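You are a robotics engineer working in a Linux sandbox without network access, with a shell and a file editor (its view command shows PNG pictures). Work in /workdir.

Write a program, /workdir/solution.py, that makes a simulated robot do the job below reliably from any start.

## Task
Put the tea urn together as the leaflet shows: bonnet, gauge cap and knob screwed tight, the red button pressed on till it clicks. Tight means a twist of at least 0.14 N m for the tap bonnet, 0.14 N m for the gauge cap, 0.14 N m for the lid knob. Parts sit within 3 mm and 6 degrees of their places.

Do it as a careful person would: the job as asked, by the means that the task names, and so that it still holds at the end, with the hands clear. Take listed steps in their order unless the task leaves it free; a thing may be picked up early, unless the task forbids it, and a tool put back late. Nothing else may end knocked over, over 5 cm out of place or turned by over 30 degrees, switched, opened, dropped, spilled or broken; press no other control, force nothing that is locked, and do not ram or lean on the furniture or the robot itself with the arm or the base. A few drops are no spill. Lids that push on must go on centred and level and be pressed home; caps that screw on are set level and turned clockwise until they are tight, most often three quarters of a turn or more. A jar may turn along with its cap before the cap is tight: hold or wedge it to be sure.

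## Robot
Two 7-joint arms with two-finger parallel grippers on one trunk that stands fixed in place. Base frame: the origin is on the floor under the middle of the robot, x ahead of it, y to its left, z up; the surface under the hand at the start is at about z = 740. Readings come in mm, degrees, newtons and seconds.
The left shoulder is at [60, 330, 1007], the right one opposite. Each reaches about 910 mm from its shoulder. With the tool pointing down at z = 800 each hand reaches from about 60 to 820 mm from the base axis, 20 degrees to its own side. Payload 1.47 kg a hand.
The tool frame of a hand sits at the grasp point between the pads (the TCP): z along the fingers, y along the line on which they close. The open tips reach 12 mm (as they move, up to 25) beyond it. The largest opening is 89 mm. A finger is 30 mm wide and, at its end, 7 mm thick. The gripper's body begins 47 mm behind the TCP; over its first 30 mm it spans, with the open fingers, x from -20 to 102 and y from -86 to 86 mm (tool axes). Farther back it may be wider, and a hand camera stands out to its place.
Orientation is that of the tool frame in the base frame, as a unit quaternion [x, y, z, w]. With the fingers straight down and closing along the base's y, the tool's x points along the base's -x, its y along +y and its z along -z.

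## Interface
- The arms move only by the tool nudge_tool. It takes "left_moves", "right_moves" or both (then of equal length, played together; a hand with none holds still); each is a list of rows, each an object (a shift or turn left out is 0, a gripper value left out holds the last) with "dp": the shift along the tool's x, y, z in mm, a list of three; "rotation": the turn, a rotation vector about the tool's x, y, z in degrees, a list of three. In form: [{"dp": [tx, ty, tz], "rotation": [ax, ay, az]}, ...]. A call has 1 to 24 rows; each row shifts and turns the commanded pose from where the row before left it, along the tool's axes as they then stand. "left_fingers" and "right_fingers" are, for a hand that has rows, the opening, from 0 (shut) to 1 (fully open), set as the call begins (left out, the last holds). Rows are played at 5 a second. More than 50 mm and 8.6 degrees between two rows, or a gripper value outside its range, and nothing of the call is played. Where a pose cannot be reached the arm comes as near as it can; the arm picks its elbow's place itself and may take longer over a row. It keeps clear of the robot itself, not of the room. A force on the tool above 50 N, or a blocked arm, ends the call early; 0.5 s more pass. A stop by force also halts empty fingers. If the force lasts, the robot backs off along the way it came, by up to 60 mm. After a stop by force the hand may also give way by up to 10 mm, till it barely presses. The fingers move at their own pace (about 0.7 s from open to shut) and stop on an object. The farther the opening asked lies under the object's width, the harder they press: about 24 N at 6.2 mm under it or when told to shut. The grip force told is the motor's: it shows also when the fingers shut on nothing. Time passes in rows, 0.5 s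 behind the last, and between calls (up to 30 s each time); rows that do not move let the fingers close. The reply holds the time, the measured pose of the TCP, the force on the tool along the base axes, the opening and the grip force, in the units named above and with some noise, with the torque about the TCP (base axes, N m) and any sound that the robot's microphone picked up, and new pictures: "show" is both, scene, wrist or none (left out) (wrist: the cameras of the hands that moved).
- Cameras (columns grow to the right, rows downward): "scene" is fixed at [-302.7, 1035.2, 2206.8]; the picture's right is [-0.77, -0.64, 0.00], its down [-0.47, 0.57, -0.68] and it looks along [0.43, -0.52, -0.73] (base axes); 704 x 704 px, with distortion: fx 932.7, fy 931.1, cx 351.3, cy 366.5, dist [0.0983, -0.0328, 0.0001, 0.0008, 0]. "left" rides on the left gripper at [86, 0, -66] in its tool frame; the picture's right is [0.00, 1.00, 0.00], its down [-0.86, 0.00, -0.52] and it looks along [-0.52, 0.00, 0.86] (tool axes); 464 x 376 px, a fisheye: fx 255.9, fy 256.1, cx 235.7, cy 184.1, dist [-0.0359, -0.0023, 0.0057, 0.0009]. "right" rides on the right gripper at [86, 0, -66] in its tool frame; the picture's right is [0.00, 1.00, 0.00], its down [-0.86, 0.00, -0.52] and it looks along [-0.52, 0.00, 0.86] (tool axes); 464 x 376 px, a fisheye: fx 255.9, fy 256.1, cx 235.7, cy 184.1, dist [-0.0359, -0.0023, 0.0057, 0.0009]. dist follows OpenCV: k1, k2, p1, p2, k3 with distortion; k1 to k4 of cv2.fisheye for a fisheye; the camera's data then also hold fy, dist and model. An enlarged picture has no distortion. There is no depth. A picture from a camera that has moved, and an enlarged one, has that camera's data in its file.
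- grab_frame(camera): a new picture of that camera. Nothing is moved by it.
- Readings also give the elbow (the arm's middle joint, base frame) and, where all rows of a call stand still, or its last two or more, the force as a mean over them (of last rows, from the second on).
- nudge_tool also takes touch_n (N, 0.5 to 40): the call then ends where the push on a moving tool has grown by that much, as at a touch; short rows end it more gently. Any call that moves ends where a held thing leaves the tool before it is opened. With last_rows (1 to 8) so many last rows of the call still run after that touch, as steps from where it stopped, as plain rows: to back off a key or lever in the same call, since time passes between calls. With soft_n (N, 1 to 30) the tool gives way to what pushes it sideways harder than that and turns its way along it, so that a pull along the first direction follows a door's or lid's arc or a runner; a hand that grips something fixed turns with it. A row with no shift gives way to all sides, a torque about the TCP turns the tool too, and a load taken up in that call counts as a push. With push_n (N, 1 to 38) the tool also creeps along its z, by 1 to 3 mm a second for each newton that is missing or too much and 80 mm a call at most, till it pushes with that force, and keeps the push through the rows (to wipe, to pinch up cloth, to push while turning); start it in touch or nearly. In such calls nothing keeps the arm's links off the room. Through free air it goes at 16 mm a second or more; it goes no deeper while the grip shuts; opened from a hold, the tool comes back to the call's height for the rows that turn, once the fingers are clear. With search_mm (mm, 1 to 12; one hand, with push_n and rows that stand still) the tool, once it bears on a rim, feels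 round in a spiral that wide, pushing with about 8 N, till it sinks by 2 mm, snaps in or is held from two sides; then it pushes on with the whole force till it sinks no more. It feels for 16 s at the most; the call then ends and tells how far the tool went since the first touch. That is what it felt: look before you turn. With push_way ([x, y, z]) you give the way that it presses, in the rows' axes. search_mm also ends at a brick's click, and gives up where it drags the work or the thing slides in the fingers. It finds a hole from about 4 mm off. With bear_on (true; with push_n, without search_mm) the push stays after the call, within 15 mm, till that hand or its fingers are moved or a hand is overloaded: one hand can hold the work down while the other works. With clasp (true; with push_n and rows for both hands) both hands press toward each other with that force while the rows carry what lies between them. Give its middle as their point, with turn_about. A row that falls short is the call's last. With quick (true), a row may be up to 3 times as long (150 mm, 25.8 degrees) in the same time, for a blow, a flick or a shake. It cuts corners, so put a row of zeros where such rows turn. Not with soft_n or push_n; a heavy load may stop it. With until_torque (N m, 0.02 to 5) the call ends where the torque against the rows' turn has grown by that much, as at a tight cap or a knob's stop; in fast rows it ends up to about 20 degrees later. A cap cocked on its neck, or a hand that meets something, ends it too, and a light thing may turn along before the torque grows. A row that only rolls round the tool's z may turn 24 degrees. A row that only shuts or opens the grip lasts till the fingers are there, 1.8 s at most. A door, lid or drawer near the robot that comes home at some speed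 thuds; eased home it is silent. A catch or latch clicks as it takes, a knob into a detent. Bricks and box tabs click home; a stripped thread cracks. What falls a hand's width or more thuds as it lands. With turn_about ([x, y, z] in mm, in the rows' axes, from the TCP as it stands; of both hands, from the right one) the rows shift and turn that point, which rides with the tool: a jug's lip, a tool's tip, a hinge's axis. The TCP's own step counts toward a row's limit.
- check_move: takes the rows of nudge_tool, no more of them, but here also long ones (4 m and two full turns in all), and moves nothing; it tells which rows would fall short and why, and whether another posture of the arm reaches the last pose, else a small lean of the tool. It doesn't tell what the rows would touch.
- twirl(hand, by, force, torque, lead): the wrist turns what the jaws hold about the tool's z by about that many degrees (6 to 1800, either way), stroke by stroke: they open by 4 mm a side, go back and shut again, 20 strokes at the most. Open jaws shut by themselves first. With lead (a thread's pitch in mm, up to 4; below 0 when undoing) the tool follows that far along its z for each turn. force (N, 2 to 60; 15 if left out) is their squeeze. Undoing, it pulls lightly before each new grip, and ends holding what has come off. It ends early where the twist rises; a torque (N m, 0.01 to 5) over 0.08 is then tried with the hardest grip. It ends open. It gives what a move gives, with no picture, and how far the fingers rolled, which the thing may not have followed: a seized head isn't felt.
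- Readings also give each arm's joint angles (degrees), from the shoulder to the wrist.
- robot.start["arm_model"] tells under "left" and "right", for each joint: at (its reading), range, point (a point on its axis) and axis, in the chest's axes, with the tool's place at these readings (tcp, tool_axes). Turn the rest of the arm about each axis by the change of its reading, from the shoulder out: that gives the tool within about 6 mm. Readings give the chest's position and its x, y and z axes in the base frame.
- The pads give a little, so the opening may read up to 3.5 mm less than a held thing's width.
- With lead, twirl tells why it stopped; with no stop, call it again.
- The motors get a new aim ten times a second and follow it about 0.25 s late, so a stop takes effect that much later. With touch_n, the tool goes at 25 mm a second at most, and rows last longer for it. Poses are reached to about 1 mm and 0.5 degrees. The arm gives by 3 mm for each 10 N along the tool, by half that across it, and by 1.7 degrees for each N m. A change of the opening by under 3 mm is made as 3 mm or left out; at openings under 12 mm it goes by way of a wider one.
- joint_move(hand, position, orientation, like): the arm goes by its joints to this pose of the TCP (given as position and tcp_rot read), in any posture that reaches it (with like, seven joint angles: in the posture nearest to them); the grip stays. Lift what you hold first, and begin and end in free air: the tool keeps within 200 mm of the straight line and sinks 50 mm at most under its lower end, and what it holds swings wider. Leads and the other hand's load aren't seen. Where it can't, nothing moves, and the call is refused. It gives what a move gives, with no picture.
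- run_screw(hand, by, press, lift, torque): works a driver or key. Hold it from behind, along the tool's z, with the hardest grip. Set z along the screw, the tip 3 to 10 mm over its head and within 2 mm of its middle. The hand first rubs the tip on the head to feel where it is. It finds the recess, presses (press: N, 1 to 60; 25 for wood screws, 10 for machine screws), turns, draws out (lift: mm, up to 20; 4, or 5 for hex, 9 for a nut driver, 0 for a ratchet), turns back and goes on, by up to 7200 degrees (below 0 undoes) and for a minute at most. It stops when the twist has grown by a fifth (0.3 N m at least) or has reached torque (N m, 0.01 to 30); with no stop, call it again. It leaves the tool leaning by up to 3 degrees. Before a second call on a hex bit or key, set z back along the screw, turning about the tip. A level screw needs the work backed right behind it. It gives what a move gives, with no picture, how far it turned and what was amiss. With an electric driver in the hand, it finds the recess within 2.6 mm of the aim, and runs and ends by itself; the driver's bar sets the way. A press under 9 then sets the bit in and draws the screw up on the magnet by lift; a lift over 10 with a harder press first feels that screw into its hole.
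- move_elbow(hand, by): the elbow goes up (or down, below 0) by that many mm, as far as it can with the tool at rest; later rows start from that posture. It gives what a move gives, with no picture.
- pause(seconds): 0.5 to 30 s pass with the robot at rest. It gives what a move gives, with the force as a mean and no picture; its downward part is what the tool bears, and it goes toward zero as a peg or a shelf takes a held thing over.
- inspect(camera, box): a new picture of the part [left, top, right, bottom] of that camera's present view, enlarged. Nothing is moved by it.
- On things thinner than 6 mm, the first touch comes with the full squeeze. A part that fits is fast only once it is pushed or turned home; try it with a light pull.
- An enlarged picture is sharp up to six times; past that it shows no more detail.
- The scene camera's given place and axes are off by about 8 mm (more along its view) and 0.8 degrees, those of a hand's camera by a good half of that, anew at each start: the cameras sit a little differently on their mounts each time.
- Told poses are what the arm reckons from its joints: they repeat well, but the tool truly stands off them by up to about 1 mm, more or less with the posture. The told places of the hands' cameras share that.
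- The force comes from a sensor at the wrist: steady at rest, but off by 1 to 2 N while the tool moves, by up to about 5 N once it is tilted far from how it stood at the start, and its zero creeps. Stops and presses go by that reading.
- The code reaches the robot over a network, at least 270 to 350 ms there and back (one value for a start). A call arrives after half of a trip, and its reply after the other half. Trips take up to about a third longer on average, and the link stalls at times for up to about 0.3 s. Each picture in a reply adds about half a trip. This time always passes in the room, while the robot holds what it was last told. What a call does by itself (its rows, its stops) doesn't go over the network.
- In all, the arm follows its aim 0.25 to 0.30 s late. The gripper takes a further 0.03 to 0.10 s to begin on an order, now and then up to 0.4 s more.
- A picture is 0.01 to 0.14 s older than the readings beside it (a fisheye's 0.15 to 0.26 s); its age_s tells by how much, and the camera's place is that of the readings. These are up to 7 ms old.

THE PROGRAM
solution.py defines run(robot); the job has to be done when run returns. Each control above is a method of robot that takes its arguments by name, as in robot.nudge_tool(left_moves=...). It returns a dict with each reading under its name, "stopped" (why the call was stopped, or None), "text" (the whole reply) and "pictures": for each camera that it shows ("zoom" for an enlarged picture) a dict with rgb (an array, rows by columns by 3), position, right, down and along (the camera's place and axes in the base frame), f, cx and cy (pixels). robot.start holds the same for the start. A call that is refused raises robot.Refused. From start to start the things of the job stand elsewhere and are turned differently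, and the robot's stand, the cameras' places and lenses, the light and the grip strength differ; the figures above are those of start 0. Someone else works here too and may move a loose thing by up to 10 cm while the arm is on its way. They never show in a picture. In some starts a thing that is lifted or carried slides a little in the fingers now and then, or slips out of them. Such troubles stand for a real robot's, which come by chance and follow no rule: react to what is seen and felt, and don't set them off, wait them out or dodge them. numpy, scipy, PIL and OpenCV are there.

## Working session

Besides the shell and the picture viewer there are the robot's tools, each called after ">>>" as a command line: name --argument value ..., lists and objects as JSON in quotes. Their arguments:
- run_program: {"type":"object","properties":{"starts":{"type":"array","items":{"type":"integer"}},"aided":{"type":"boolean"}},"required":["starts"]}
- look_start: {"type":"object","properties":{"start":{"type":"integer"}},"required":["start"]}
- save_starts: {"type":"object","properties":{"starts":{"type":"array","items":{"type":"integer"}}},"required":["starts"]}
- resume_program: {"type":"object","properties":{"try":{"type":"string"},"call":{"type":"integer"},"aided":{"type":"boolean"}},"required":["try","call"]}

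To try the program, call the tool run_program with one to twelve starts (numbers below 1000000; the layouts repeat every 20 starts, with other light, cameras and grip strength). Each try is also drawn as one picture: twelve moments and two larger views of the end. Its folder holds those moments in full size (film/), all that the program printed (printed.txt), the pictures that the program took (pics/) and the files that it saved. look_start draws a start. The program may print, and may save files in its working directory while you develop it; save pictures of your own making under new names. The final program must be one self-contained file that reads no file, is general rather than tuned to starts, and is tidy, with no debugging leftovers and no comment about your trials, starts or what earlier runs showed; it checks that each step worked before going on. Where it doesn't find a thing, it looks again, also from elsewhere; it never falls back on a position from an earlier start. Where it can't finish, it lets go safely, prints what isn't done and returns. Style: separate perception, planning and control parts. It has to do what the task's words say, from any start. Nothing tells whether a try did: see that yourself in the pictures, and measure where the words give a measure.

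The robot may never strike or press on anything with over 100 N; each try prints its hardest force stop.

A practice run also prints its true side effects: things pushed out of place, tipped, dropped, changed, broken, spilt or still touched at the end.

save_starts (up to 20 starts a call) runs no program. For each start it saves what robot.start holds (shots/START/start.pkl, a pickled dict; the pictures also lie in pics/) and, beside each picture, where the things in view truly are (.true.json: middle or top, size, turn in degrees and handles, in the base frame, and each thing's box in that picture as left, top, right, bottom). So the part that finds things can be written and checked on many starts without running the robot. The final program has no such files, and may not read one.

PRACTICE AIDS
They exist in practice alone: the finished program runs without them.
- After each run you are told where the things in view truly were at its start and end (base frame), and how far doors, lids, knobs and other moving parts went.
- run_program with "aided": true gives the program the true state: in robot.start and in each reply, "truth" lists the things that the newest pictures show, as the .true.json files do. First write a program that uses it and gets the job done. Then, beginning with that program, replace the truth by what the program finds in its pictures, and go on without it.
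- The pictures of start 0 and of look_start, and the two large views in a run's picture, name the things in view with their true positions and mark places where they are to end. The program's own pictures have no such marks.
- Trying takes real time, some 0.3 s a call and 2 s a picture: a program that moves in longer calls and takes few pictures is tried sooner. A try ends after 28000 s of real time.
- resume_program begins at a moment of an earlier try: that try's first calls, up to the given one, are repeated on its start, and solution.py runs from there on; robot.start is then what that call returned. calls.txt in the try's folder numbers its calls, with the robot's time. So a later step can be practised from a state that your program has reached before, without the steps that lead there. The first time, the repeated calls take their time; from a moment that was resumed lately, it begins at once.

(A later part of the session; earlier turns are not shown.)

```bash
cd /workdir && ls && wc -l src/* && cat tools/dev.sh tools/sub.py tools/lg.sh
```

```text
__pycache__
exp
pics
runs
shots
solution.py
src
src_old1
src_old2
src_old3
src_old4
src_old5
src_old6
src_old7
start0
tools
view
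   262 src/00_geometry.py
   256 src/10_models.py
   456 src/20_perception.py
   596 src/30_planning.py
   191 src/40_control.py
   180 src/45_grip.py
   368 src/50_job.py
  2309 total
#!/bin/bash
# dev.sh main.py [state.b64]
cd /workdir; cat src/[0-9]*.py exp/dev.py > solution.py
[ -n "$2" ] && echo "STATE='$(cat $2)'" >> solution.py
cat $1 >> solution.py; python3 -m py_compile solution.py; date
def sub(f,a,b):
    import glob
    f=glob.glob(f'/workdir/src/{f}*')[0] if not f.startswith('/') else f
    s=open(f).read(); assert s.count(a)==1,(f,a,s.count(a)); open(f,'w').write(s.replace(a,b))
def cut(f,a,b,new):
    """replace from marker a up to (not including) marker b"""
    import glob
    f=glob.glob(f'/workdir/src/{f}*')[0] if not f.startswith('/') else f
    s=open(f).read(); assert s.count(a)==1,(f,a,s.count(a)); i=s.index(a); j=len(s) if b is None else s.index(b,i+1); open(f,'w').write(s[:i]+new+s[j:])
#!/bin/bash
# lg.sh run [from to]: short log
d=$(ls -d /workdir/runs/$1* | head -1)
if [ -z "$2" ]; then grep -vE '^#[0-9]+ [0-9]+s .*[0-9] *$|^#[0-9]+ (inspect|grab)|^   cam' $d/log.txt | cut -c1-210 | tr -s ' '
else awk -v a=$2 -v b=$3 '/^#[0-9]+/{n=substr($1,2)+0} n>=a&&n<=b' $d/log.txt | cut -c1-230 | tr -s ' '; fi
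```

```bash
cd /workdir && cat src/40_control*
```

```text
# ======================================================================================
# Control: one hand with its camera
# ======================================================================================

GIVE = np.array([0.15, 0.15, 0.33])   # mm by which an arm that points down gives for each newton


class Trouble(Exception):
    """A step did not work out; the text says what was seen or felt."""


class Impasse(Exception):
    """There is no safe way to go on."""


class Hand:
    """Moves one arm and keeps its latest readings."""

    def __init__(self, robot, side):
        self.robot, self.side, self.arm = robot, side, Arm(robot.start, side)
        self.sounds = []
        self.read(robot.start)
        self.aim = self.pose
        self.mount = np.eye(4)
        picture = robot.start["pictures"][side]
        self.lens = View(picture, picture["position"], self.mount)
        self.camera = inverse(self.pose) @ self.lens.told

    def read(self, reply):
        def reading(name):
            return np.array(reply[f"{self.side}_{name}"], float)

        self.pose = shift(*reading("position"))
        self.pose[:3, :3] = Rotation.from_quat(reading("tcp_rot")).as_matrix()
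        self.force, self.moment, self.joints = reading("contact_force"), reading("moment"), reading("joint angles")
        self.gap, self.squeeze = float(reading("finger_gap")), float(reading("finger_force"))
        self.stopped = reply["stopped"]
        self.sounds += [line for line in reply["text"].splitlines() if line.startswith("heard")]

    @property
    def falls_short(self):
        return mismatch(self.aim, self.pose) > 1.8 + 0.4 * norm(self.force)

    def call(self, control, **arguments):
        try:
            return getattr(self.robot, control)(**arguments)
        except self.robot.Refused as refusal:
            raise Trouble(f"the robot refused {control}: {refusal}") from refusal

    def play(self, poses, opening=None, **options):
        """Goes through the poses, a row each. Tells whether something stopped it."""
        if opening is not None:
            options[f"{self.side}_fingers"] = float(np.clip(opening / FULL_OPENING, 0, 1))
        for first in range(0, len(poses), 24):
            path = [self.aim, *poses[first:first + 24]]
            steps = [inverse(before) @ after for before, after in zip(path, path[1:])]
            rows = [{"dp": place_of(step).tolist(), "rotation": rotation_of(step).tolist()} for step in steps]
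            self.read(self.call("nudge_tool", **{f"{self.side}_moves": rows}, **options))
            self.aim = path[-1]
            if self.stopped:
                between = [blend(*pair, share) for pair in zip(path, path[1:]) for share in np.linspace(0, 1, 11)]
                self.aim = min(between, key=lambda pose: mismatch(pose, self.pose))
            elif self.falls_short:
                self.rest()
            if self.falls_short:
                self.aim = self.pose
            if self.stopped and "left the tool" in self.stopped:
                raise Trouble("it slipped out of the fingers")
            if self.stopped:
                return True
        return False

    def glide(self, poses, opening=None, **options):
        """Goes through poses at which nothing should be in the way."""
        if self.play(poses, opening, **options):
            raise Trouble(f"the {self.side} hand was stopped: {self.stopped}")

    def move(self, target, step=45.0, opening=None):
        """Goes straight through free air."""
        for _ in range(3):
            self.glide(line(self.aim, target, step), opening)
            if mismatch(target, self.aim) < 0.1:
                return
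        raise Trouble(f"the {self.side} hand can't reach its pose")

    def feel(self, target, force=3.0, step=1.0):
        """Creeps towards a pose. Tells whether it touched something on the way."""
        return self.play(line(self.aim, target, step), touch_n=force)

    def probe(self, poses, force=3.5):
        """Follows the poses until something is in the way. A touch counts once it is felt twice at the same place."""
        touch = None
        while poses and self.play(poses, touch_n=force):
            if touch is not None and mismatch(touch, self.pose) < 0.8:
                return True
            touch, left = self.pose, mismatch(self.aim, poses[-1])
            poses = [pose for pose in poses if mismatch(pose, poses[-1]) < left - 0.3]
            poses[:1] = line(self.aim, poses[0], 1.0) if poses else []
        return False

    def sink_to(self, target, slow):
        """Comes down to a pose, slowly for the last stretch, unless something is in the way."""
        near = shift(z=slow) @ target
        self.probe(line(self.aim, near, 4) + line(near, target, 1.0), 4.0)

    def feel_for_hole(self, width, force=8.0):
        """Bears down and feels round in a spiral until the held thing sinks."""
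        down = (self.aim[:3, :3].T @ -UP).tolist()
        reply = self.call("nudge_tool", **{f"{self.side}_moves": [{"dp": [0, 0, 0]}] * 2}, push_n=force, search_mm=width, push_way=down)
        self.read(reply)
        self.aim = shift(*-self.force * GIVE) @ self.pose
        log('   searched', place_of(self.pose), self.force, reply['text'][-300:].replace('\n', ' / '))
        self.play([shift(z=0.3) @ self.pose])

    def swing(self, target, joints):
        """Goes by the joints. Where the robot finds no such way, the tool follows the same arc row by row."""
        try:
            self.read(self.robot.joint_move(hand=self.side, position=place_of(target).tolist(), like=joints.tolist(),
                                            orientation=Rotation.from_matrix(target[:3, :3]).as_quat().tolist()))
        except self.robot.Refused:
            log('   refused', self.joints, joints, place_of(target), yaw_of(target))
            arc = [self.aim, *self.arm.arc(self.joints, joints)[1:-1], target]
            self.glide(retrace(arc, 45))
            return self.move(target)
        self.aim = self.pose if self.stopped else target
        if self.stopped:
            raise Trouble(f"the {self.side} arm was stopped: {self.stopped}")

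    def set_fingers(self, opening):
        self.play([self.aim], opening)

    def twist(self, axis):
        """The torque that works against a clockwise turn about the upright through this point."""
        return float((self.moment + np.cross((place_of(self.pose) - axis) / 1000, self.force))[2])

    def rest(self, seconds=0.5):
        self.read(self.call("pause", seconds=seconds))

    def frame(self):
        return self.view(self.call("grab_frame", camera=self.side), self.side)

    def close_up(self, points, margin=8):
        """An enlarged picture around these points."""
        pixels = self.lens.pixels(apply(inverse(self.pose @ self.camera @ self.mount), points))
        size = np.array(self.lens.rgb.shape[1::-1])
        low, high = np.clip(pixels.min(axis=0), 0, size), np.clip(pixels.max(axis=0), 0, size)
        half = np.clip((high - low).max() / 2 + margin, 58, size.min() / 2 - 1)
        middle = np.clip((low + high) / 2, half, size - half)
        box = [float(value) for value in (*(middle - half), *(middle + half))]
        return self.view(self.call("inspect", camera=self.side, box=box), "zoom")

    def view(self, reply, name):
        if f"{self.side}_position" in reply:
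            self.read(reply)
        place = place_of(self.pose @ self.camera)
        return View(reply["pictures"][name], place, self.mount, [(gripper_shape(self.gap), self.pose)])

    def rise_to(self, height):
        if height > self.aim[2, 3] + 1:
            self.move(shift(z=height - self.aim[2, 3]) @ self.aim, 15)

    def travel(self, room, goal, load=None, opening=None):
        """Goes up, across at a safe height and down again to the goal."""
        route = plan_route(self.arm, room, self.aim, goal, self.body(load))
        if route is None:
            raise Trouble(f"the {self.side} hand has no free way")
        up, across, down = route
        for pose in up:
            self.move(pose)
        for pose, joints in across:
            self.swing(pose, joints)
        for pose in down:
            self.move(pose, opening=opening)
        if opening is not None and abs(self.gap - opening) > 3:
            self.set_fingers(opening)

    def carry(self, room, goal, load):
        """Takes a part to a goal gently and low over the table, or by the high way where that can't be done."""
        way = plan_carry(self.arm, room, self.aim, goal, self.body(load))
        if way is not None:
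            self.play(retrace([self.aim, *way], 25))
        log('   carried', way and ['%.0f' % (apply(pose, self.body(load))[:, 2].min() - TABLE) for pose in way[::3]], self.stopped, self.joints - self.arm.solve(self.aim, 0.0) if self.arm.solve(self.aim, 0.0) is not None else None)
        if mismatch(self.aim, goal) > 0.1:
            self.travel(room, goal, load)

    def body(self, load=None):
        """Points all over the hand and what it holds, in the tool frame."""
        skin = hand_shape(self.gap).skin(20)
        return skin if load is None else np.vstack([skin, load])
```

```bash
cd /workdir && sed -n 1,330p src/30_planning.py
```

```text
# ======================================================================================
# Planning: postures, clearance and grasps
# ======================================================================================

SAFE = 22.0   # a grasp that costs more than this is near the end of the arm's reach or near other things
PLAY, SIDE_PLAY, TIGHT_PLAY = 20.0, 11.0, 5.0   # how much wider the fingers open than a part that stands, lies, or is hemmed in
SIDE_RISE = CARRYING = 60.0   # how high a fallen part is lifted, and how high any part is carried at least


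class Arm:
    """The kinematics of one arm, always with the elbow straight up."""

    def __init__(self, start, side):
        model = start["arm_model"][side]
        chest = shift(*start["chest position"])
        chest[:3, :3] = np.array(start["chest axes"], float).T
        self.sign = 1 if side == "left" else -1
        self.home, self.limits = np.array(model["at"]), np.array(model["range"])
        self.points, self.axes = apply(chest, model["point"]), unit(np.array(model["axis"]) @ chest[:3, :3].T)
        self.tool = shift(*apply(chest, model["tcp"]))
        self.tool[:3, :3] = Rotation.from_matrix(chest[:3, :3] @ np.array(model["tool_axes"]).T).as_matrix()
        self.shoulder = self.points[0]

    def forward(self, joints):
        """The tool's pose, and a point on each joint's axis with that axis."""
        turns = Rotation.from_rotvec(self.axes * np.radians(joints - self.home)[:, None]).as_matrix()
        chain, points, axes = np.eye(4), np.empty((7, 3)), np.empty((7, 3))
        for i, (point, axis, link) in enumerate(zip(self.points, self.axes, turns)):
            points[i], axes[i] = chain[:3, :3] @ point + chain[:3, 3], chain[:3, :3] @ axis
            chain[:3, 3] += chain[:3, :3] @ (point - link @ point)
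            chain[:3, :3] = chain[:3, :3] @ link
        return chain @ self.tool, points, axes

    def bearing(self, point):
        return math.degrees(math.atan2(point[1] - self.shoulder[1], point[0] - self.shoulder[0]))

    def solve(self, pose, margin=4.0, bend=0.0):
        """Joint angles for this pose of the tool, or None where it is near a limit or bends the elbow too little."""
        free = [0, 1, 3, 4, 5, 6]
        joints = np.array([-self.sign * self.bearing(place_of(pose)), 5, 0, 95, 0, 85, 0.0])
        tool, _, axes = self.forward(joints)
        joints[6] = math.degrees(math.atan2(np.cross(tool[:3, 0], pose[:3, 0]) @ axes[6], tool[:3, 0] @ pose[:3, 0]))
        for _ in range(25):
            tool, points, axes = self.forward(joints)
            miss = np.r_[(pose - tool)[:3, 3] / 300, cv2.Rodrigues(pose[:3, :3] @ tool[:3, :3].T)[0].ravel()]
            if norm(miss) < 1e-3:
                joints[6] = wrap(joints[6])
                spare = np.minimum(joints - self.limits[:, 0], self.limits[:, 1] - joints)
                return joints if spare.min() > margin and joints[3] > max(24 + margin, bend) else None
            slopes = np.vstack([np.cross(axes, tool[:3, 3] - points).T / 300, axes.T])[:, free]
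            step = np.degrees(np.linalg.solve(slopes.T @ slopes + 1e-3 * np.eye(6), slopes.T @ miss))
            joints[free] += step * min(1.0, 30 / abs(step).max())
        return None

    def arc(self, start, end, count=9):
        """Poses of the tool while the joints go straight from one posture to another."""
        return [self.forward(joints)[0] for joints in np.linspace(start, end, count)]

    def forearm(self, joints):
        """Middles of balls that cover the arm from the elbow to the gripper. The wrist sits in a fork on its outer side."""
        tool, points, axes = self.forward(joints)
        wrist, fork = points[5], 55 * self.sign * axes[5]
        back = axes[4] * np.sign(axes[4] @ (points[3] - wrist))
        corners = [points[3], wrist + 290 * back, wrist + 210 * back, wrist + 130 * back, wrist + 60 * back + fork,
                   wrist + fork, wrist - 0.15 * fork, *apply(tool, [(0, 0, -285), (0, 0, -215)])]
        return np.vstack([np.linspace(first, last, 3) for first, last in zip(corners, corners[1:])])

    def strain(self, joints):
        """Grows as the arm comes near full stretch or the end of a joint's range, or folds onto its shoulder."""
        spare = np.minimum(joints - self.limits[:, 0], self.limits[:, 1] - joints)
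        folded = joints[3] > 162 and abs(joints[4]) > 70
        return float(np.sum(np.maximum(0, 1 - spare / 30) ** 2) * 10 + max(0.0, 55 - joints[3]) / 2
                     + abs(joints[4]) / 15 + 40 * folded)


@dataclass
class Room:
    """What is known to stand where."""
    stand: list                                 # shapes and poses of the robot's own fixed parts
    urn: np.ndarray = None
    holder: np.ndarray = None
    loose: dict = field(default_factory=dict)   # part: pose
    fitted: list = field(default_factory=list)
    clutter: Ground = None                      # things that are no part of the job
    brink: Ground = None                        # the table's edges

    def site(self, part):
        return self.urn @ shift(*part.site)

    def ceiling(self):
        """Above this height the air is free everywhere."""
        return TABLE + 25 + max([270] + [part.site[2] + part.height for part in self.fitted])

    def fixed(self):
        """Shapes and poses of the urn, of the parts in it, and of the tube's holder."""
        things = [(URN, self.urn), (HOLDER, self.holder), *((part.shape, self.site(part)) for part in self.fitted)]
        return [(shape, pose) for shape, pose in things if pose is not None]

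    def blockers(self):
        """What hides the table and the urn's plate from view."""
        return [(BODY, self.urn), *((part.shape, self.site(part)) for part in self.fitted)]

    def things(self, but=None):
        return self.fixed() + [(part.shape, pose) for part, pose in self.loose.items() if part is not but]

    def around(self, point, but=None):
        """The things that may hide this point from a hand's camera."""
        return [(shape, pose) for shape, pose in self.things(but) if norm((place_of(pose) - point)[:2]) < shape.size + 80]

    def ground_at(self, point):
        """The point over this one that lies on the table or on something flat."""
        points = [np.array([*point[:2], TABLE + rise]) for rise in range(14)]
        return next((trial for trial in points if clearance(self.things(), trial[None] + 0.5 * UP, 1.0) > 0), points[0])

    def is_open(self, point):
        """Whether this point is on the table and clear of the clutter."""
        return min(self.clutter.distance(point[None]), self.brink.distance(point[None]) + 10) > 0

    def crowding(self, points):
        """Grows as these points come near the clutter."""
        low = points[points[:, 2] < TABLE + 290]
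        gaps = self.clutter.distance(low) + 0.22 * (low[:, 2] - TABLE)
        return (max(0.0, 45 - gaps.min(initial=45)) / 10) ** 2


def clearance(things, points, enough):
    """How far these points stay from the things; it tells no more than enough."""
    for shape, pose in things:
        near = points[np.linalg.norm(points - pose[:3, 3], axis=1) < shape.size + enough]
        if len(near):
            enough = min(enough, shape.distance(apply(inverse(pose), near)).min())
    return enough


def leeway(arm, room, joints, points, but):
    """How far the forearm and these points of the hand stay from all known things."""
    things = room.things(but)
    return min(clearance(things + room.stand, points, 30.0), clearance(things, arm.forearm(joints), 80.0) - 50)


@dataclass
class Plan:
    """How one hand takes a part and where it lets it go."""
    side: str
    width: float
    play: float              # by how much the fingers open wider than that as they come down
    in_part: np.ndarray
    grasp: np.ndarray
    release: np.ndarray
    risk: float              # the cost of taking the part
    cost: float
    final: bool = True       # if not, the part is set down on the table, from where it can be taken better

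    @property
    def opening(self):
        return min(FULL_OPENING, self.width + self.play)


def is_upright(pose):
    return tilt_of(pose) < 30


def tips_over(pitch):
    """The pose of the finger tips when they reach down to the origin. A leaning hand holds things nearer the pads' lower corner."""
    pad = np.clip(pitch / 2.5, -12, 12)
    return shift(z=(PAD_HALF_WIDTH - 2 - abs(pad)) * math.sin(math.radians(abs(pitch)))) @ attitude(0, pitch) @ shift(x=-pad)


def grasp_in_part(part, grip, pitch):
    """The tool's pose in the part's frame."""
    return shift(*grip, part.floor) @ tips_over(pitch) @ shift(z=-tip_reach(part.width))


def look_height(part):
    """How far above its grasp the hand stops to look at a part."""
    return part.height - part.floor + 22 + 0.6 * part.radius


def start_height(part, pose):
    """From how far above the hand comes straight down to a part at this pose."""
    return look_height(part) if is_upright(pose) else SIDE_RISE


def hover_pose(part, tool):
    """Where the hand holds a part to look at it and its gates, given the tool's pose with the part at its site."""
    away = unit(-tool[:3, 0] * (1, 1, 0))
    return shift(*(part.hover + part.aside * away)) @ tool


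def pose_cost(arm, room, tools, skin, part, margin):
    """The cost of the hand's way through these poses, the lowest first, or None if it can't be done."""
    postures = [arm.solve(tool, 8.0) for tool in (tools[0], *tools[-2:])]
    if any(joints is None or abs(postures[0][6] - joints[6]) > 90 for joints in postures):
        return None
    points = np.vstack([apply(tool, skin) for tool in tools])
    clear = leeway(arm, room, postures[0], points, part)
    if clear < margin:
        return None
    crowding = room.crowding(points) + room.crowding(arm.forearm(postures[0]) - 50 * UP)
    return max(map(arm.strain, postures)) + 60 / clear + abs(postures[0][6]) / 60 + crowding


def cheapest(arm, room, part, in_part, ways, skin, margin):
    """Cost and first pose of the best of these ways from which the hand can also rise with the part."""
    costs = [(pose_cost(arm, room, tools, skin, part, margin), tools) for tools in ways]
    body = np.vstack([skin, apply(inverse(in_part), part.skin)])
    for cost, tools in sorted((pair for pair in costs if pair[0] is not None), key=lambda pair: pair[0]):
        if way_up(arm, room, tools[-1], body, part):
            return cost, tools[0]
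    return None, None


def plan_release(arm, room, part, in_part):
    """The best pose of the tool with the part at its site."""
    skin = hand_shape(part.width + 8).skin(12)
    if part.oblong:
        yaws = [0]
    elif part.site[:2] == TAP:
        yaws = [arm.sign * yaw for yaw in (10, 25, 40)]
    else:
        yaws = range(0, 360, 20)
    tools = [room.site(part) @ turn(z=yaw) @ in_part for yaw in yaws]
    ways = [[*(shift(z=rise) @ tool for rise in np.linspace(part.drop, part.over - part.site[2], 3)), hover_pose(part, tool)]
            for tool in tools]
    return cheapest(arm, room, part, in_part, ways, skin[skin[:, 2] < -20], 0.5)


def plan_pick(arm, room, part, in_part, pose, step=15):
    """The best pose of the tool on the part where it stands at this pose."""
    skin = hand_shape(part.width + PLAY).skin(12)
    tools = [pose @ turn(z=yaw) @ in_part for yaw in range(0, 360, 180 if part.oblong else step)]
    ways = [[shift(z=rise) @ tool for rise in np.linspace(0, look_height(part) + 5, 3)] for tool in tools]
    return cheapest(arm, room, part, in_part, ways, skin, 4.0)


def grasps(arms, part, pose, pitches):
    """Each hand that is near enough, with each way of holding the part and the cost of choosing these."""
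    for (side, arm), pitch, grip in itertools.product(arms.items(), pitches, part.grips):
        beyond = -arm.sign * pose[1, 3]
        if beyond < 230 and norm(place_of(pose) - arm.shoulder) < 950:
            yield side, grasp_in_part(part, grip, pitch), abs(pitch) / (1.5 if part.thread else 3) + max(0.0, beyond) / 15


def plan_direct(arms, room, part, pose):
    """Ways to bring a part from this pose to its site, the best first."""
    plans = []
    for side, in_part, cost in grasps(arms, part, pose, part.pitches):
        risk, grasp = plan_pick(arms[side], room, part, in_part, pose)
        more, release = (None, None) if grasp is None else plan_release(arms[side], room, part, in_part)
        if release is not None:
            plans.append(Plan(side, part.width, PLAY, in_part, grasp, release, risk, risk + cost + more))
    return sorted(plans, key=lambda plan: plan.cost)


def free_places(room, part, radius):
    """Places on the open table with this much room round them, the handiest first."""
    places = np.array(list(itertools.product(range(280, 700, 20), range(-480, 481, 20), [TABLE])))
    places = places[np.minimum(room.clutter.distance(places) - 25, room.brink.distance(places)) > radius + 15]
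    things = room.things(part) + [(URN, room.urn @ shift(z=-200))]
    gaps = [shape.distance(apply(inverse(pose), places + height * UP)) for shape, pose in things for height in (3, 40)]
    spare = np.minimum(np.min(gaps, axis=0) - radius, 90)
    order = np.argsort(0.15 * abs(places[:, 1]) + 0.15 * abs(places[:, 0] - 450) - spare)
    chosen = []
    for place in places[order][spare[order] > 15]:
        if len(chosen) < 14 and all(norm(place - other) > 50 for other in chosen):
            chosen.append(place)
    return chosen


def is_free(room, part, points):
    """Whether these points of a part lie on the open table, with room round them."""
    edges = min(room.clutter.distance(points).min() - 25, room.brink.distance(points).min())
    return min(edges, clearance(room.things(part), points, 16.0)) > 15


def free_spots(room, part):
    """Poses on the open table at which a part could be stood, the handiest first."""
    yaws = range(0, 180, 30) if part.oblong else (0,)
    return [shift(*place) @ turn(z=yaw) for place in free_places(room, part, part.radius) for yaw in yaws]


def plan_relay(arms, room, part):
    """Ways to set a part down where a hand can take it well, the best first."""
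    pose, picks, plans = room.loose[part], [], []
    for side, in_part, cost in grasps(arms, part, pose, (0, 12, 24, 36, -12, -24, -36)):
        risk, grasp = plan_pick(arms[side], room, part, in_part, pose, 10)
        if grasp is not None:
            picks.append(Plan(side, part.width, PLAY, in_part, grasp, None, risk, risk + cost, final=False))
    for spot in free_spots(room, part) if picks else ():
        if not any(plan.risk < SAFE for plan in plan_direct(arms, room, part, spot)):
            continue
        for pick in picks:
            more, release = plan_pick(arms[pick.side], room, part, pick.in_part, spot)
            if release is not None and more < SAFE:
                plans.append(replace(pick, release=release, cost=pick.cost + more))
        if plans:
            break
    return sorted(plans, key=lambda plan: plan.cost)


@dataclass
class Hold:
    """A grasp on a part that has fallen, and the part's pose as it is let go over the origin."""
    cost: float
    width: float
    in_part: np.ndarray
    end: np.ndarray


def headroom(tool, corners):
    """How much lower the hand could be before it comes too near the table."""
    return (apply(tool, corners)[:, 2] - TABLE - np.where(corners[:, 2] > -5, 0.6, 12.0)).min()


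def side_hold(part, pose, spin, pitch, tilt):
    """A hold at the waist for taking a part at this pose and setting it down with this tilt.

    The less room the table leaves the fingers, the nearer to a corner of the pads the part is held.
    """
    tip, hand = tip_reach(part.girth), hand_shape(part.girth + 1)
    held = shift(z=part.waist) @ attitude(spin, pitch)
    end = turn(y=math.copysign(tilt, pitch)) @ turn(z=-spin) @ shift(z=-part.height / 2)
    end = shift(z=TABLE - apply(end, part.skin)[:, 2].min()) @ end
    corners = hand.skin(200)
    first, last = (headroom(where @ held, corners) for where in (pose, end))
    holds = []
    for aside, depth in itertools.product(range(-12, 13, 2), (3, 5, 8, 12)):
        offset = np.array([-aside, 0, depth - tip])
```

```bash
cd /workdir && sed -n 330,600p src/30_planning.py
```

```text
        offset = np.array([-aside, 0, depth - tip])
        clear, fall = first + (pose @ held)[2, :3] @ offset, max(0.0, -last - (end @ held)[2, :3] @ offset)
        if clear > 0 and fall < (min(18, part.tipping / 2) if tilt < 60 else 18):
            cost = 0.6 * fall + max(3 - clear, 0) + 12 / depth + 12 / (PAD_HALF_WIDTH - abs(aside))
            holds.append(Hold(cost, part.girth, held @ shift(*offset), shift(z=fall) @ end))
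    hold = min(holds, key=lambda hold: hold.cost, default=None)
    if hold is None or hand.distance(apply(inverse(hold.in_part), part.skin)).min() <= 0:
        return None
    leans = np.array([180 - tilt_of(where @ held) for where in (pose, end)])
    return replace(hold, cost=hold.cost + np.sum((leans / 30) ** 2) + (6 * tilt / part.tipping if tilt < 60 else 0))


def side_holds(part, pose, tilts):
    """All such holds in which the pads close along a level line, the cheapest first."""
    pitches = range(25, 50, 10) if part.stands and tilts[0] == 0 else range(-175, 180, 10)
    ways = itertools.product(range(90, 450, 180 if part.oblong else 45), pitches, tilts)
    ways = [(spin, pitch, tilt) for spin, pitch, tilt in ways
            if abs((pose @ attitude(spin))[2, 1]) < 0.25 and (pose @ attitude(spin, pitch))[2, 2] < -0.3]
    return sorted(filter(None, (side_hold(part, pose, *way) for way in ways)), key=lambda hold: hold.cost)


def pinches(part, pose):
    """Holds that take a part just as it lies, anywhere along it and from any side, the cheapest first."""
    skin, middle, holds = apply(pose, part.shape.skin(4)), apply(pose, (0, 0, part.height / 2)), []
    passed = np.vstack([skin - rise * UP for rise in (0, 6, 12, 24)])
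    end = shift(*-middle[:2], TABLE - skin[:, 2].min()) @ pose
    stations = spaced(6, part.height - 6, 20) if part.height > 30 and not is_upright(pose) else [part.height / 2]
    for station, yaw, pitch in itertools.product(stations, range(0, 360, 15), (0, 20, -20, 35, -35, 50, -50)):
        point = apply(pose, (0, 0, station))
        tips = shift(*point[:2], max(skin[:, 2].min() + 2.5, point[2] - 8)) @ turn(z=yaw_of(pose) + yaw) @ tips_over(pitch)
        x, y, z = apply(inverse(tips), passed).T
        between = y[(abs(x) < PAD_HALF_WIDTH + 3) & (z < 2) & (z > -45)]
        if len(between) and np.ptp(between) < FULL_OPENING - 6:
            width = float(np.ptp(between))
            tool, hand = tips @ shift(0, between.min() + width / 2, -tip_reach(width / 2)), hand_shape(width + 2)
            if headroom(tool, hand.skin(200)) > 0 and hand.distance(apply(inverse(tool), apply(pose, part.skin))).min() > 0:
                askew = min(yaw % 90, -yaw % 90) * (part.oblong or 45 < tilt_of(pose) < 135)
                cost = norm(point - middle) / 15 + (pitch / 25) ** 2 + width / 8 + askew / 5
                holds.append(Hold(cost, width, inverse(pose) @ tool, end))
    return sorted(holds, key=lambda hold: hold.cost)


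def leaning_cost(arm, room, part, tool, opening):
    """The cost of a pose in which the hand may lean low over the table; infinite if it can't be taken."""
    skin = hand_shape(min(opening, FULL_OPENING)).skin(12)
    cost = pose_cost(arm, room, [shift(z=rise) @ tool for rise in np.linspace(0, SIDE_RISE, 3)], skin, part, 1.5)
    if cost is None or (tilt_of(tool) < 160 and room.crowding(apply(tool, skin[skin[:, 2] < -30])) > 8):
        return math.inf
    forearm = arm.forearm(arm.solve(tool))
    free = min(clearance(room.stand, forearm[6:], 80.0), forearm[:, 2].min() - TABLE) > 60
    return cost if free and way_up(arm, room, shift(z=SIDE_RISE) @ tool, skin, part) else math.inf


def plan_lay_down(arm, room, part, hold):
    """Where to let a part go on the open table. If it doesn't stand yet, the hand has to be able to go on from there."""
    def cost_at(pose, hold):
        return leaning_cost(arm, room, part, pose @ hold.in_part, hold.width + SIDE_PLAY)

    points = apply(hold.end, part.skin)
    rests = shift(z=TABLE - points[:, 2].min()) @ hold.end
    onward = side_holds(part, rests, (0, part.tipping))[:5] if 60 < tilt_of(rests) < 120 else []
    for place in free_places(room, part, min(40.0, norm(np.ptp(points[:, :2], axis=0)) / 2)):
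        spots = [shift(*place[:2]) @ turn(z=yaw) for yaw in range(0, 360, 30) if place[1] * arm.sign > -150]
        spots = [spot for spot in spots if is_free(room, part, apply(spot, points))]
        for cost, spot in sorted(((cost_at(spot @ hold.end, hold), spot) for spot in spots), key=lambda pair: pair[0]):
            if cost < SAFE and (not onward or any(cost_at(spot @ rests, other) < SAFE for other in onward)):
                return cost, spot @ hold.end @ hold.in_part
    return None, None


def plan_holds(arms, room, part, holds, limit, play=SIDE_PLAY, final=False):
    """Ways to go on with a part by the best of those holds whose risk is under the limit, the best first."""
    pose, picks, plans = room.loose[part], [], []
    for hold, (side, arm) in itertools.product(holds, arms.items()):
        if len(picks) < 12 and pose[1, 3] * arm.sign > -230:
            risk = leaning_cost(arm, room, part, pose @ hold.in_part, hold.width + play)
            if risk < limit:
                picks.append((Plan(side, hold.width, play, hold.in_part, pose @ hold.in_part, None, risk, risk + hold.cost, final), hold))
    for pick, hold in sorted(picks, key=lambda pair: pair[0].cost)[:3]:
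        arm = arms[pick.side]
        more, release = plan_release(arm, room, part, hold.in_part) if final else plan_lay_down(arm, room, part, hold)
        if release is not None:
            plans.append(replace(pick, release=release, cost=pick.cost + more))
    return sorted(plans, key=lambda plan: plan.cost)


def plan_righting(arms, room, part):
    """Safe ways to turn a fallen part upright, or else part of the way.

    The tube can't be stood on the table, so it goes to its site in the hold in which it was turned.
    """
    pose = room.loose[part]
    upright = (0,) if part.stands else (0, part.tipping / 2, part.tipping)
    for tilts in [upright, *((tilt,) for tilt in sorted(part.tilts)[1:] if tilt < tilt_of(pose) - 20)]:
        plans = plan_holds(arms, room, part, side_holds(part, pose, tilts), SAFE, final=bool(part.stands) and tilts is upright)
        if plans:
            return plans
    return []


def plan_rescue(arms, room, part):
    """Ways to take a part out of a tight spot and put it in the open just as it lies."""
    holds = pinches(part, room.loose[part])
    return plan_holds(arms, room, part, holds, math.inf) or plan_holds(arms, room, part, holds, math.inf, TIGHT_PLAY)


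def plan_part(arms, room, part):
    """Ways to go on with a part, the best first. One that is awkward to take is first set down elsewhere."""
    if not is_upright(room.loose[part]):
        return plan_righting(arms, room, part) or plan_rescue(arms, room, part)
    plans = plan_direct(arms, room, part, room.loose[part])
    if not part.stands and not any(plan.risk < SAFE for plan in plans):
        relays = plan_relay(arms, room, part)
        plans = sorted(plans + relays, key=lambda plan: plan.risk + (0 if plan.final else 8))
    return plans or plan_rescue(arms, room, part)


def looks_from(arm, room, point, height):
    """Up to three poses at this height from which the hand sees a point on the table well, from sides that lie far apart."""
    skin, choices, looks = hand_shape(FULL_OPENING).skin(20), [], {}
    for yaw, pitch in itertools.product(range(0, 360, 30), (0, 25)):
        tool = shift(*point[:2], TABLE) @ attitude(yaw, pitch) @ shift(z=-height)
        cost = pose_cost(arm, room, [tool], skin, None, 12.0)
        if cost is not None and cost < 1.5 * SAFE and room.crowding(apply(tool, skin)) < 2 and way_up(arm, room, tool, skin):
            choices.append((cost + pitch / 5, yaw, tool))
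    for _, yaw, tool in sorted(choices, key=lambda choice: choice[0]):
        if len(looks) < 3 and all(abs(wrap(yaw - other)) >= 90 for other in looks):
            looks[yaw] = tool
    return sorted(looks.values(), key=lambda tool: arm.solve(tool)[6])


def plan_looks(arms, room, point, height):
    """The hand that sees a point on the table from the most sides, and its poses: higher up where there is too little room."""
    choices = [(side, looks_from(arm, room, point, height + rise)) for rise in (0, 70) for side, arm in
               sorted(arms.items(), key=lambda pair: -point[1] * pair[1].sign) if point[1] * arm.sign > -120]
    return next((choice for choice in choices if len(choice[1]) > 1), max(choices, key=lambda choice: len(choice[1])))


def plan_stroke(arm, room, part, tool, axis):
    """The angles, from this pose, between which the hand can turn about a part that it screws on."""
    skin = hand_shape(part.width + 10).skin(12)
    skin = skin[skin[:, 2] < -20]

    def limit(step):
        angle, joints = 0, arm.solve(tool, 1.0)
        while joints is not None and abs(angle) < 330:
            pose = about(axis, turn(z=angle + step)) @ tool
            ahead = arm.solve(pose, 12.0)
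            if ahead is None or abs(ahead - joints).max() > 20:
                break
            if leeway(arm, room, ahead, apply(shift(z=-part.thread) @ pose, skin), part) < 3:
                break
            angle, joints = angle + step, ahead
        return angle

    return limit(5), limit(-5)


def foot_pose(facing, point, height, fulcrum=None):
    """A part's pose with its foot at this height over a point: upright, or on the line to a fulcrum."""
    pose = shift(*point[:2], TABLE + height) @ turn(z=facing)
    if fulcrum is None:
        return pose
    lean = turn(*np.degrees(np.cross(UP, unit(fulcrum - point))))
    return about(point, lean) @ pose


def descent(first, last, marks):
    """Heights on the way down: in short steps near the marks, where a touch is likely."""
    heights = [first]
    while heights[-1] > last:
        near = any(-3 < heights[-1] - mark < 8 for mark in marks)
        heights.append(max(last, heights[-1] - (1.0 if near else 4.0)))
    return heights


# Where to try when a part comes down on an edge. Pictures are least sure along x, the way to the camera.
PECKS = [(0, 0), (-1, 0), (1, 0), (-0.5, -0.9), (0.5, 0.9), (-0.5, 0.9), (0.5, -0.9), (-2, 0), (2, 0),
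         (1.5, 0.9), (-1.5, -0.9), (1.5, -0.9), (-1.5, 0.9), (0, 1.8), (0, -1.8)]
SIDE_PECKS = [(0, 0), (0, 1), (0, -1), (0, 2), (0, -2), (0, 3), (0, -3)]


def way_up(arm, room, pose, body, but=None, wary=True):
    """Poses from this one to above the ceiling: straight up, and sideways where the arm's reach ends or something overhangs."""
    way, bend = [pose], 31.0 * wary
    need = room.ceiling() - apply(pose, body)[:, 2].min()
    if need <= 0:
        return way
    if arm.solve(shift(z=need) @ pose, 1.0, bend) is not None:
        shaft = np.vstack([apply(shift(z=rise) @ pose, body) for rise in spaced(0, need, 25)[1:]])
        if not wary or clearance([(BODY, room.urn)] if room.urn is not None else [], shaft, 1.0) > 0:
            return [pose, shift(z=need) @ pose]
    for rise in np.diff(spaced(0, need, 30)):
        choices = []
        for aside in 0, 15, 30, 50:
            for row in circle(aside, rise, step=aside / 2)[:, :3] if aside else [rise * UP]:
                trial = shift(*row) @ way[-1]
                joints = arm.solve(trial, 1.0, bend)
                if joints is not None:
                    points = np.vstack([apply(blend(way[-1], trial, share), body) for share in (0.5, 1)])
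                    choices.append((leeway(arm, room, joints, points, but) - room.crowding(points), trial))
            if choices and max(clear for clear, _ in choices) > 8:
                break
        else:
            return None
        way.append(max(choices, key=lambda choice: choice[0] + arm.solve(choice[1], 1.0)[3] / 2)[1])
    return way


def way_across(arm, room, first, last, body, depth=0):
    """Joint moves between two poses above the ceiling, with stops where one move would stray."""
    start, end = arm.solve(first, 1.0), arm.solve(last, 1.0)
    if start is not None and end is not None and depth < 2:
        poses = arm.arc(start, end)
        sag = room.ceiling() - min(apply(pose, body)[:, 2].min() for pose in poses)
        if sag > 10 or norm((poses[4] - blend(first, last, 0.5))[:3, 3]) > 120:
            halfway = way_up(arm, room, poses[4], body)
            if halfway:
                return (way_across(arm, room, first, halfway[-1], body, depth + 1)
                        + way_across(arm, room, halfway[-1], last, body, depth + 1))
    return [(last, end)]


def plan_route(arm, room, here, goal, body):
    """The way to a goal: poses up to the free air, joint moves across it, and poses down again."""
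    up, down = (way_up(arm, room, pose, body) or way_up(arm, room, pose, body, wary=False) for pose in (here, goal))
    if up is None or down is None or arm.solve(goal, 1.0) is None:
        return None
    across = way_across(arm, room, up[-1], down[-1], body) if mismatch(up[-1], down[-1]) > 0.1 else []
    return up[1:], across, down[-2::-1]


def least_height(room, points, margin):
    """How low over the table these points can come down from the ceiling, keeping this margin."""
    things, height = room.things() + room.stand, room.ceiling() - TABLE
    points = points + (TABLE - points[:, 2].min()) * UP
    for lower in spaced(height, CARRYING, 20)[1:]:
        if clearance(things, points + lower * UP, margin) < margin or room.crowding(points + lower * UP):
            break
        height = lower
    return height


def plan_carry(arm, room, here, goal, body):
    """Poses that take a part to a goal no higher than the things on the way ask for, or None if the arm can't follow them."""
    start, end = arm.solve(here, 1.0), arm.solve(goal, 1.0)
    if start is None or end is None:
        return None
    way = arm.arc(start, end, 3 + int(mismatch(here, goal) / 15))
    clouds = np.array([apply(pose, body) for pose in way])
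    gone = np.r_[0, np.cumsum(np.linalg.norm(np.diff(clouds[..., :2], axis=0), axis=2).max(axis=1))]
    lows = clouds[..., 2].min(axis=1) - TABLE
    margins = np.minimum(25, 2 + 0.25 * np.minimum(gone, gone[-1] - gone))
    needs = np.array([lows[0], *map(least_height, itertools.repeat(room), clouds[1:-1], margins[1:-1]), lows[-1]])
    heights = np.max(needs - 1.5 * np.maximum(abs(gone[:, None] - gone) - 25, 0), axis=1)
    way = [shift(z=height - low) @ pose for pose, height, low in zip(way, heights, lows)]
    postures = [arm.solve(pose, 1.0, 31.0) for pose in way]
    if any(joints is None or clearance(room.things(), arm.forearm(joints), 80.0) < 55 for joints in postures):
        return None
    return [*way, goal]


def within_reach(arm, pose):
    """This pose, drawn towards the shoulder as far as the arm needs it to be."""
    inward = unit((arm.shoulder - place_of(pose)) * (1, 1, 0))
    trials = (shift(*(way * inward)) @ pose for way in range(0, 200, 15))
    return next((trial for trial in trials if arm.solve(trial) is not None), None)
```

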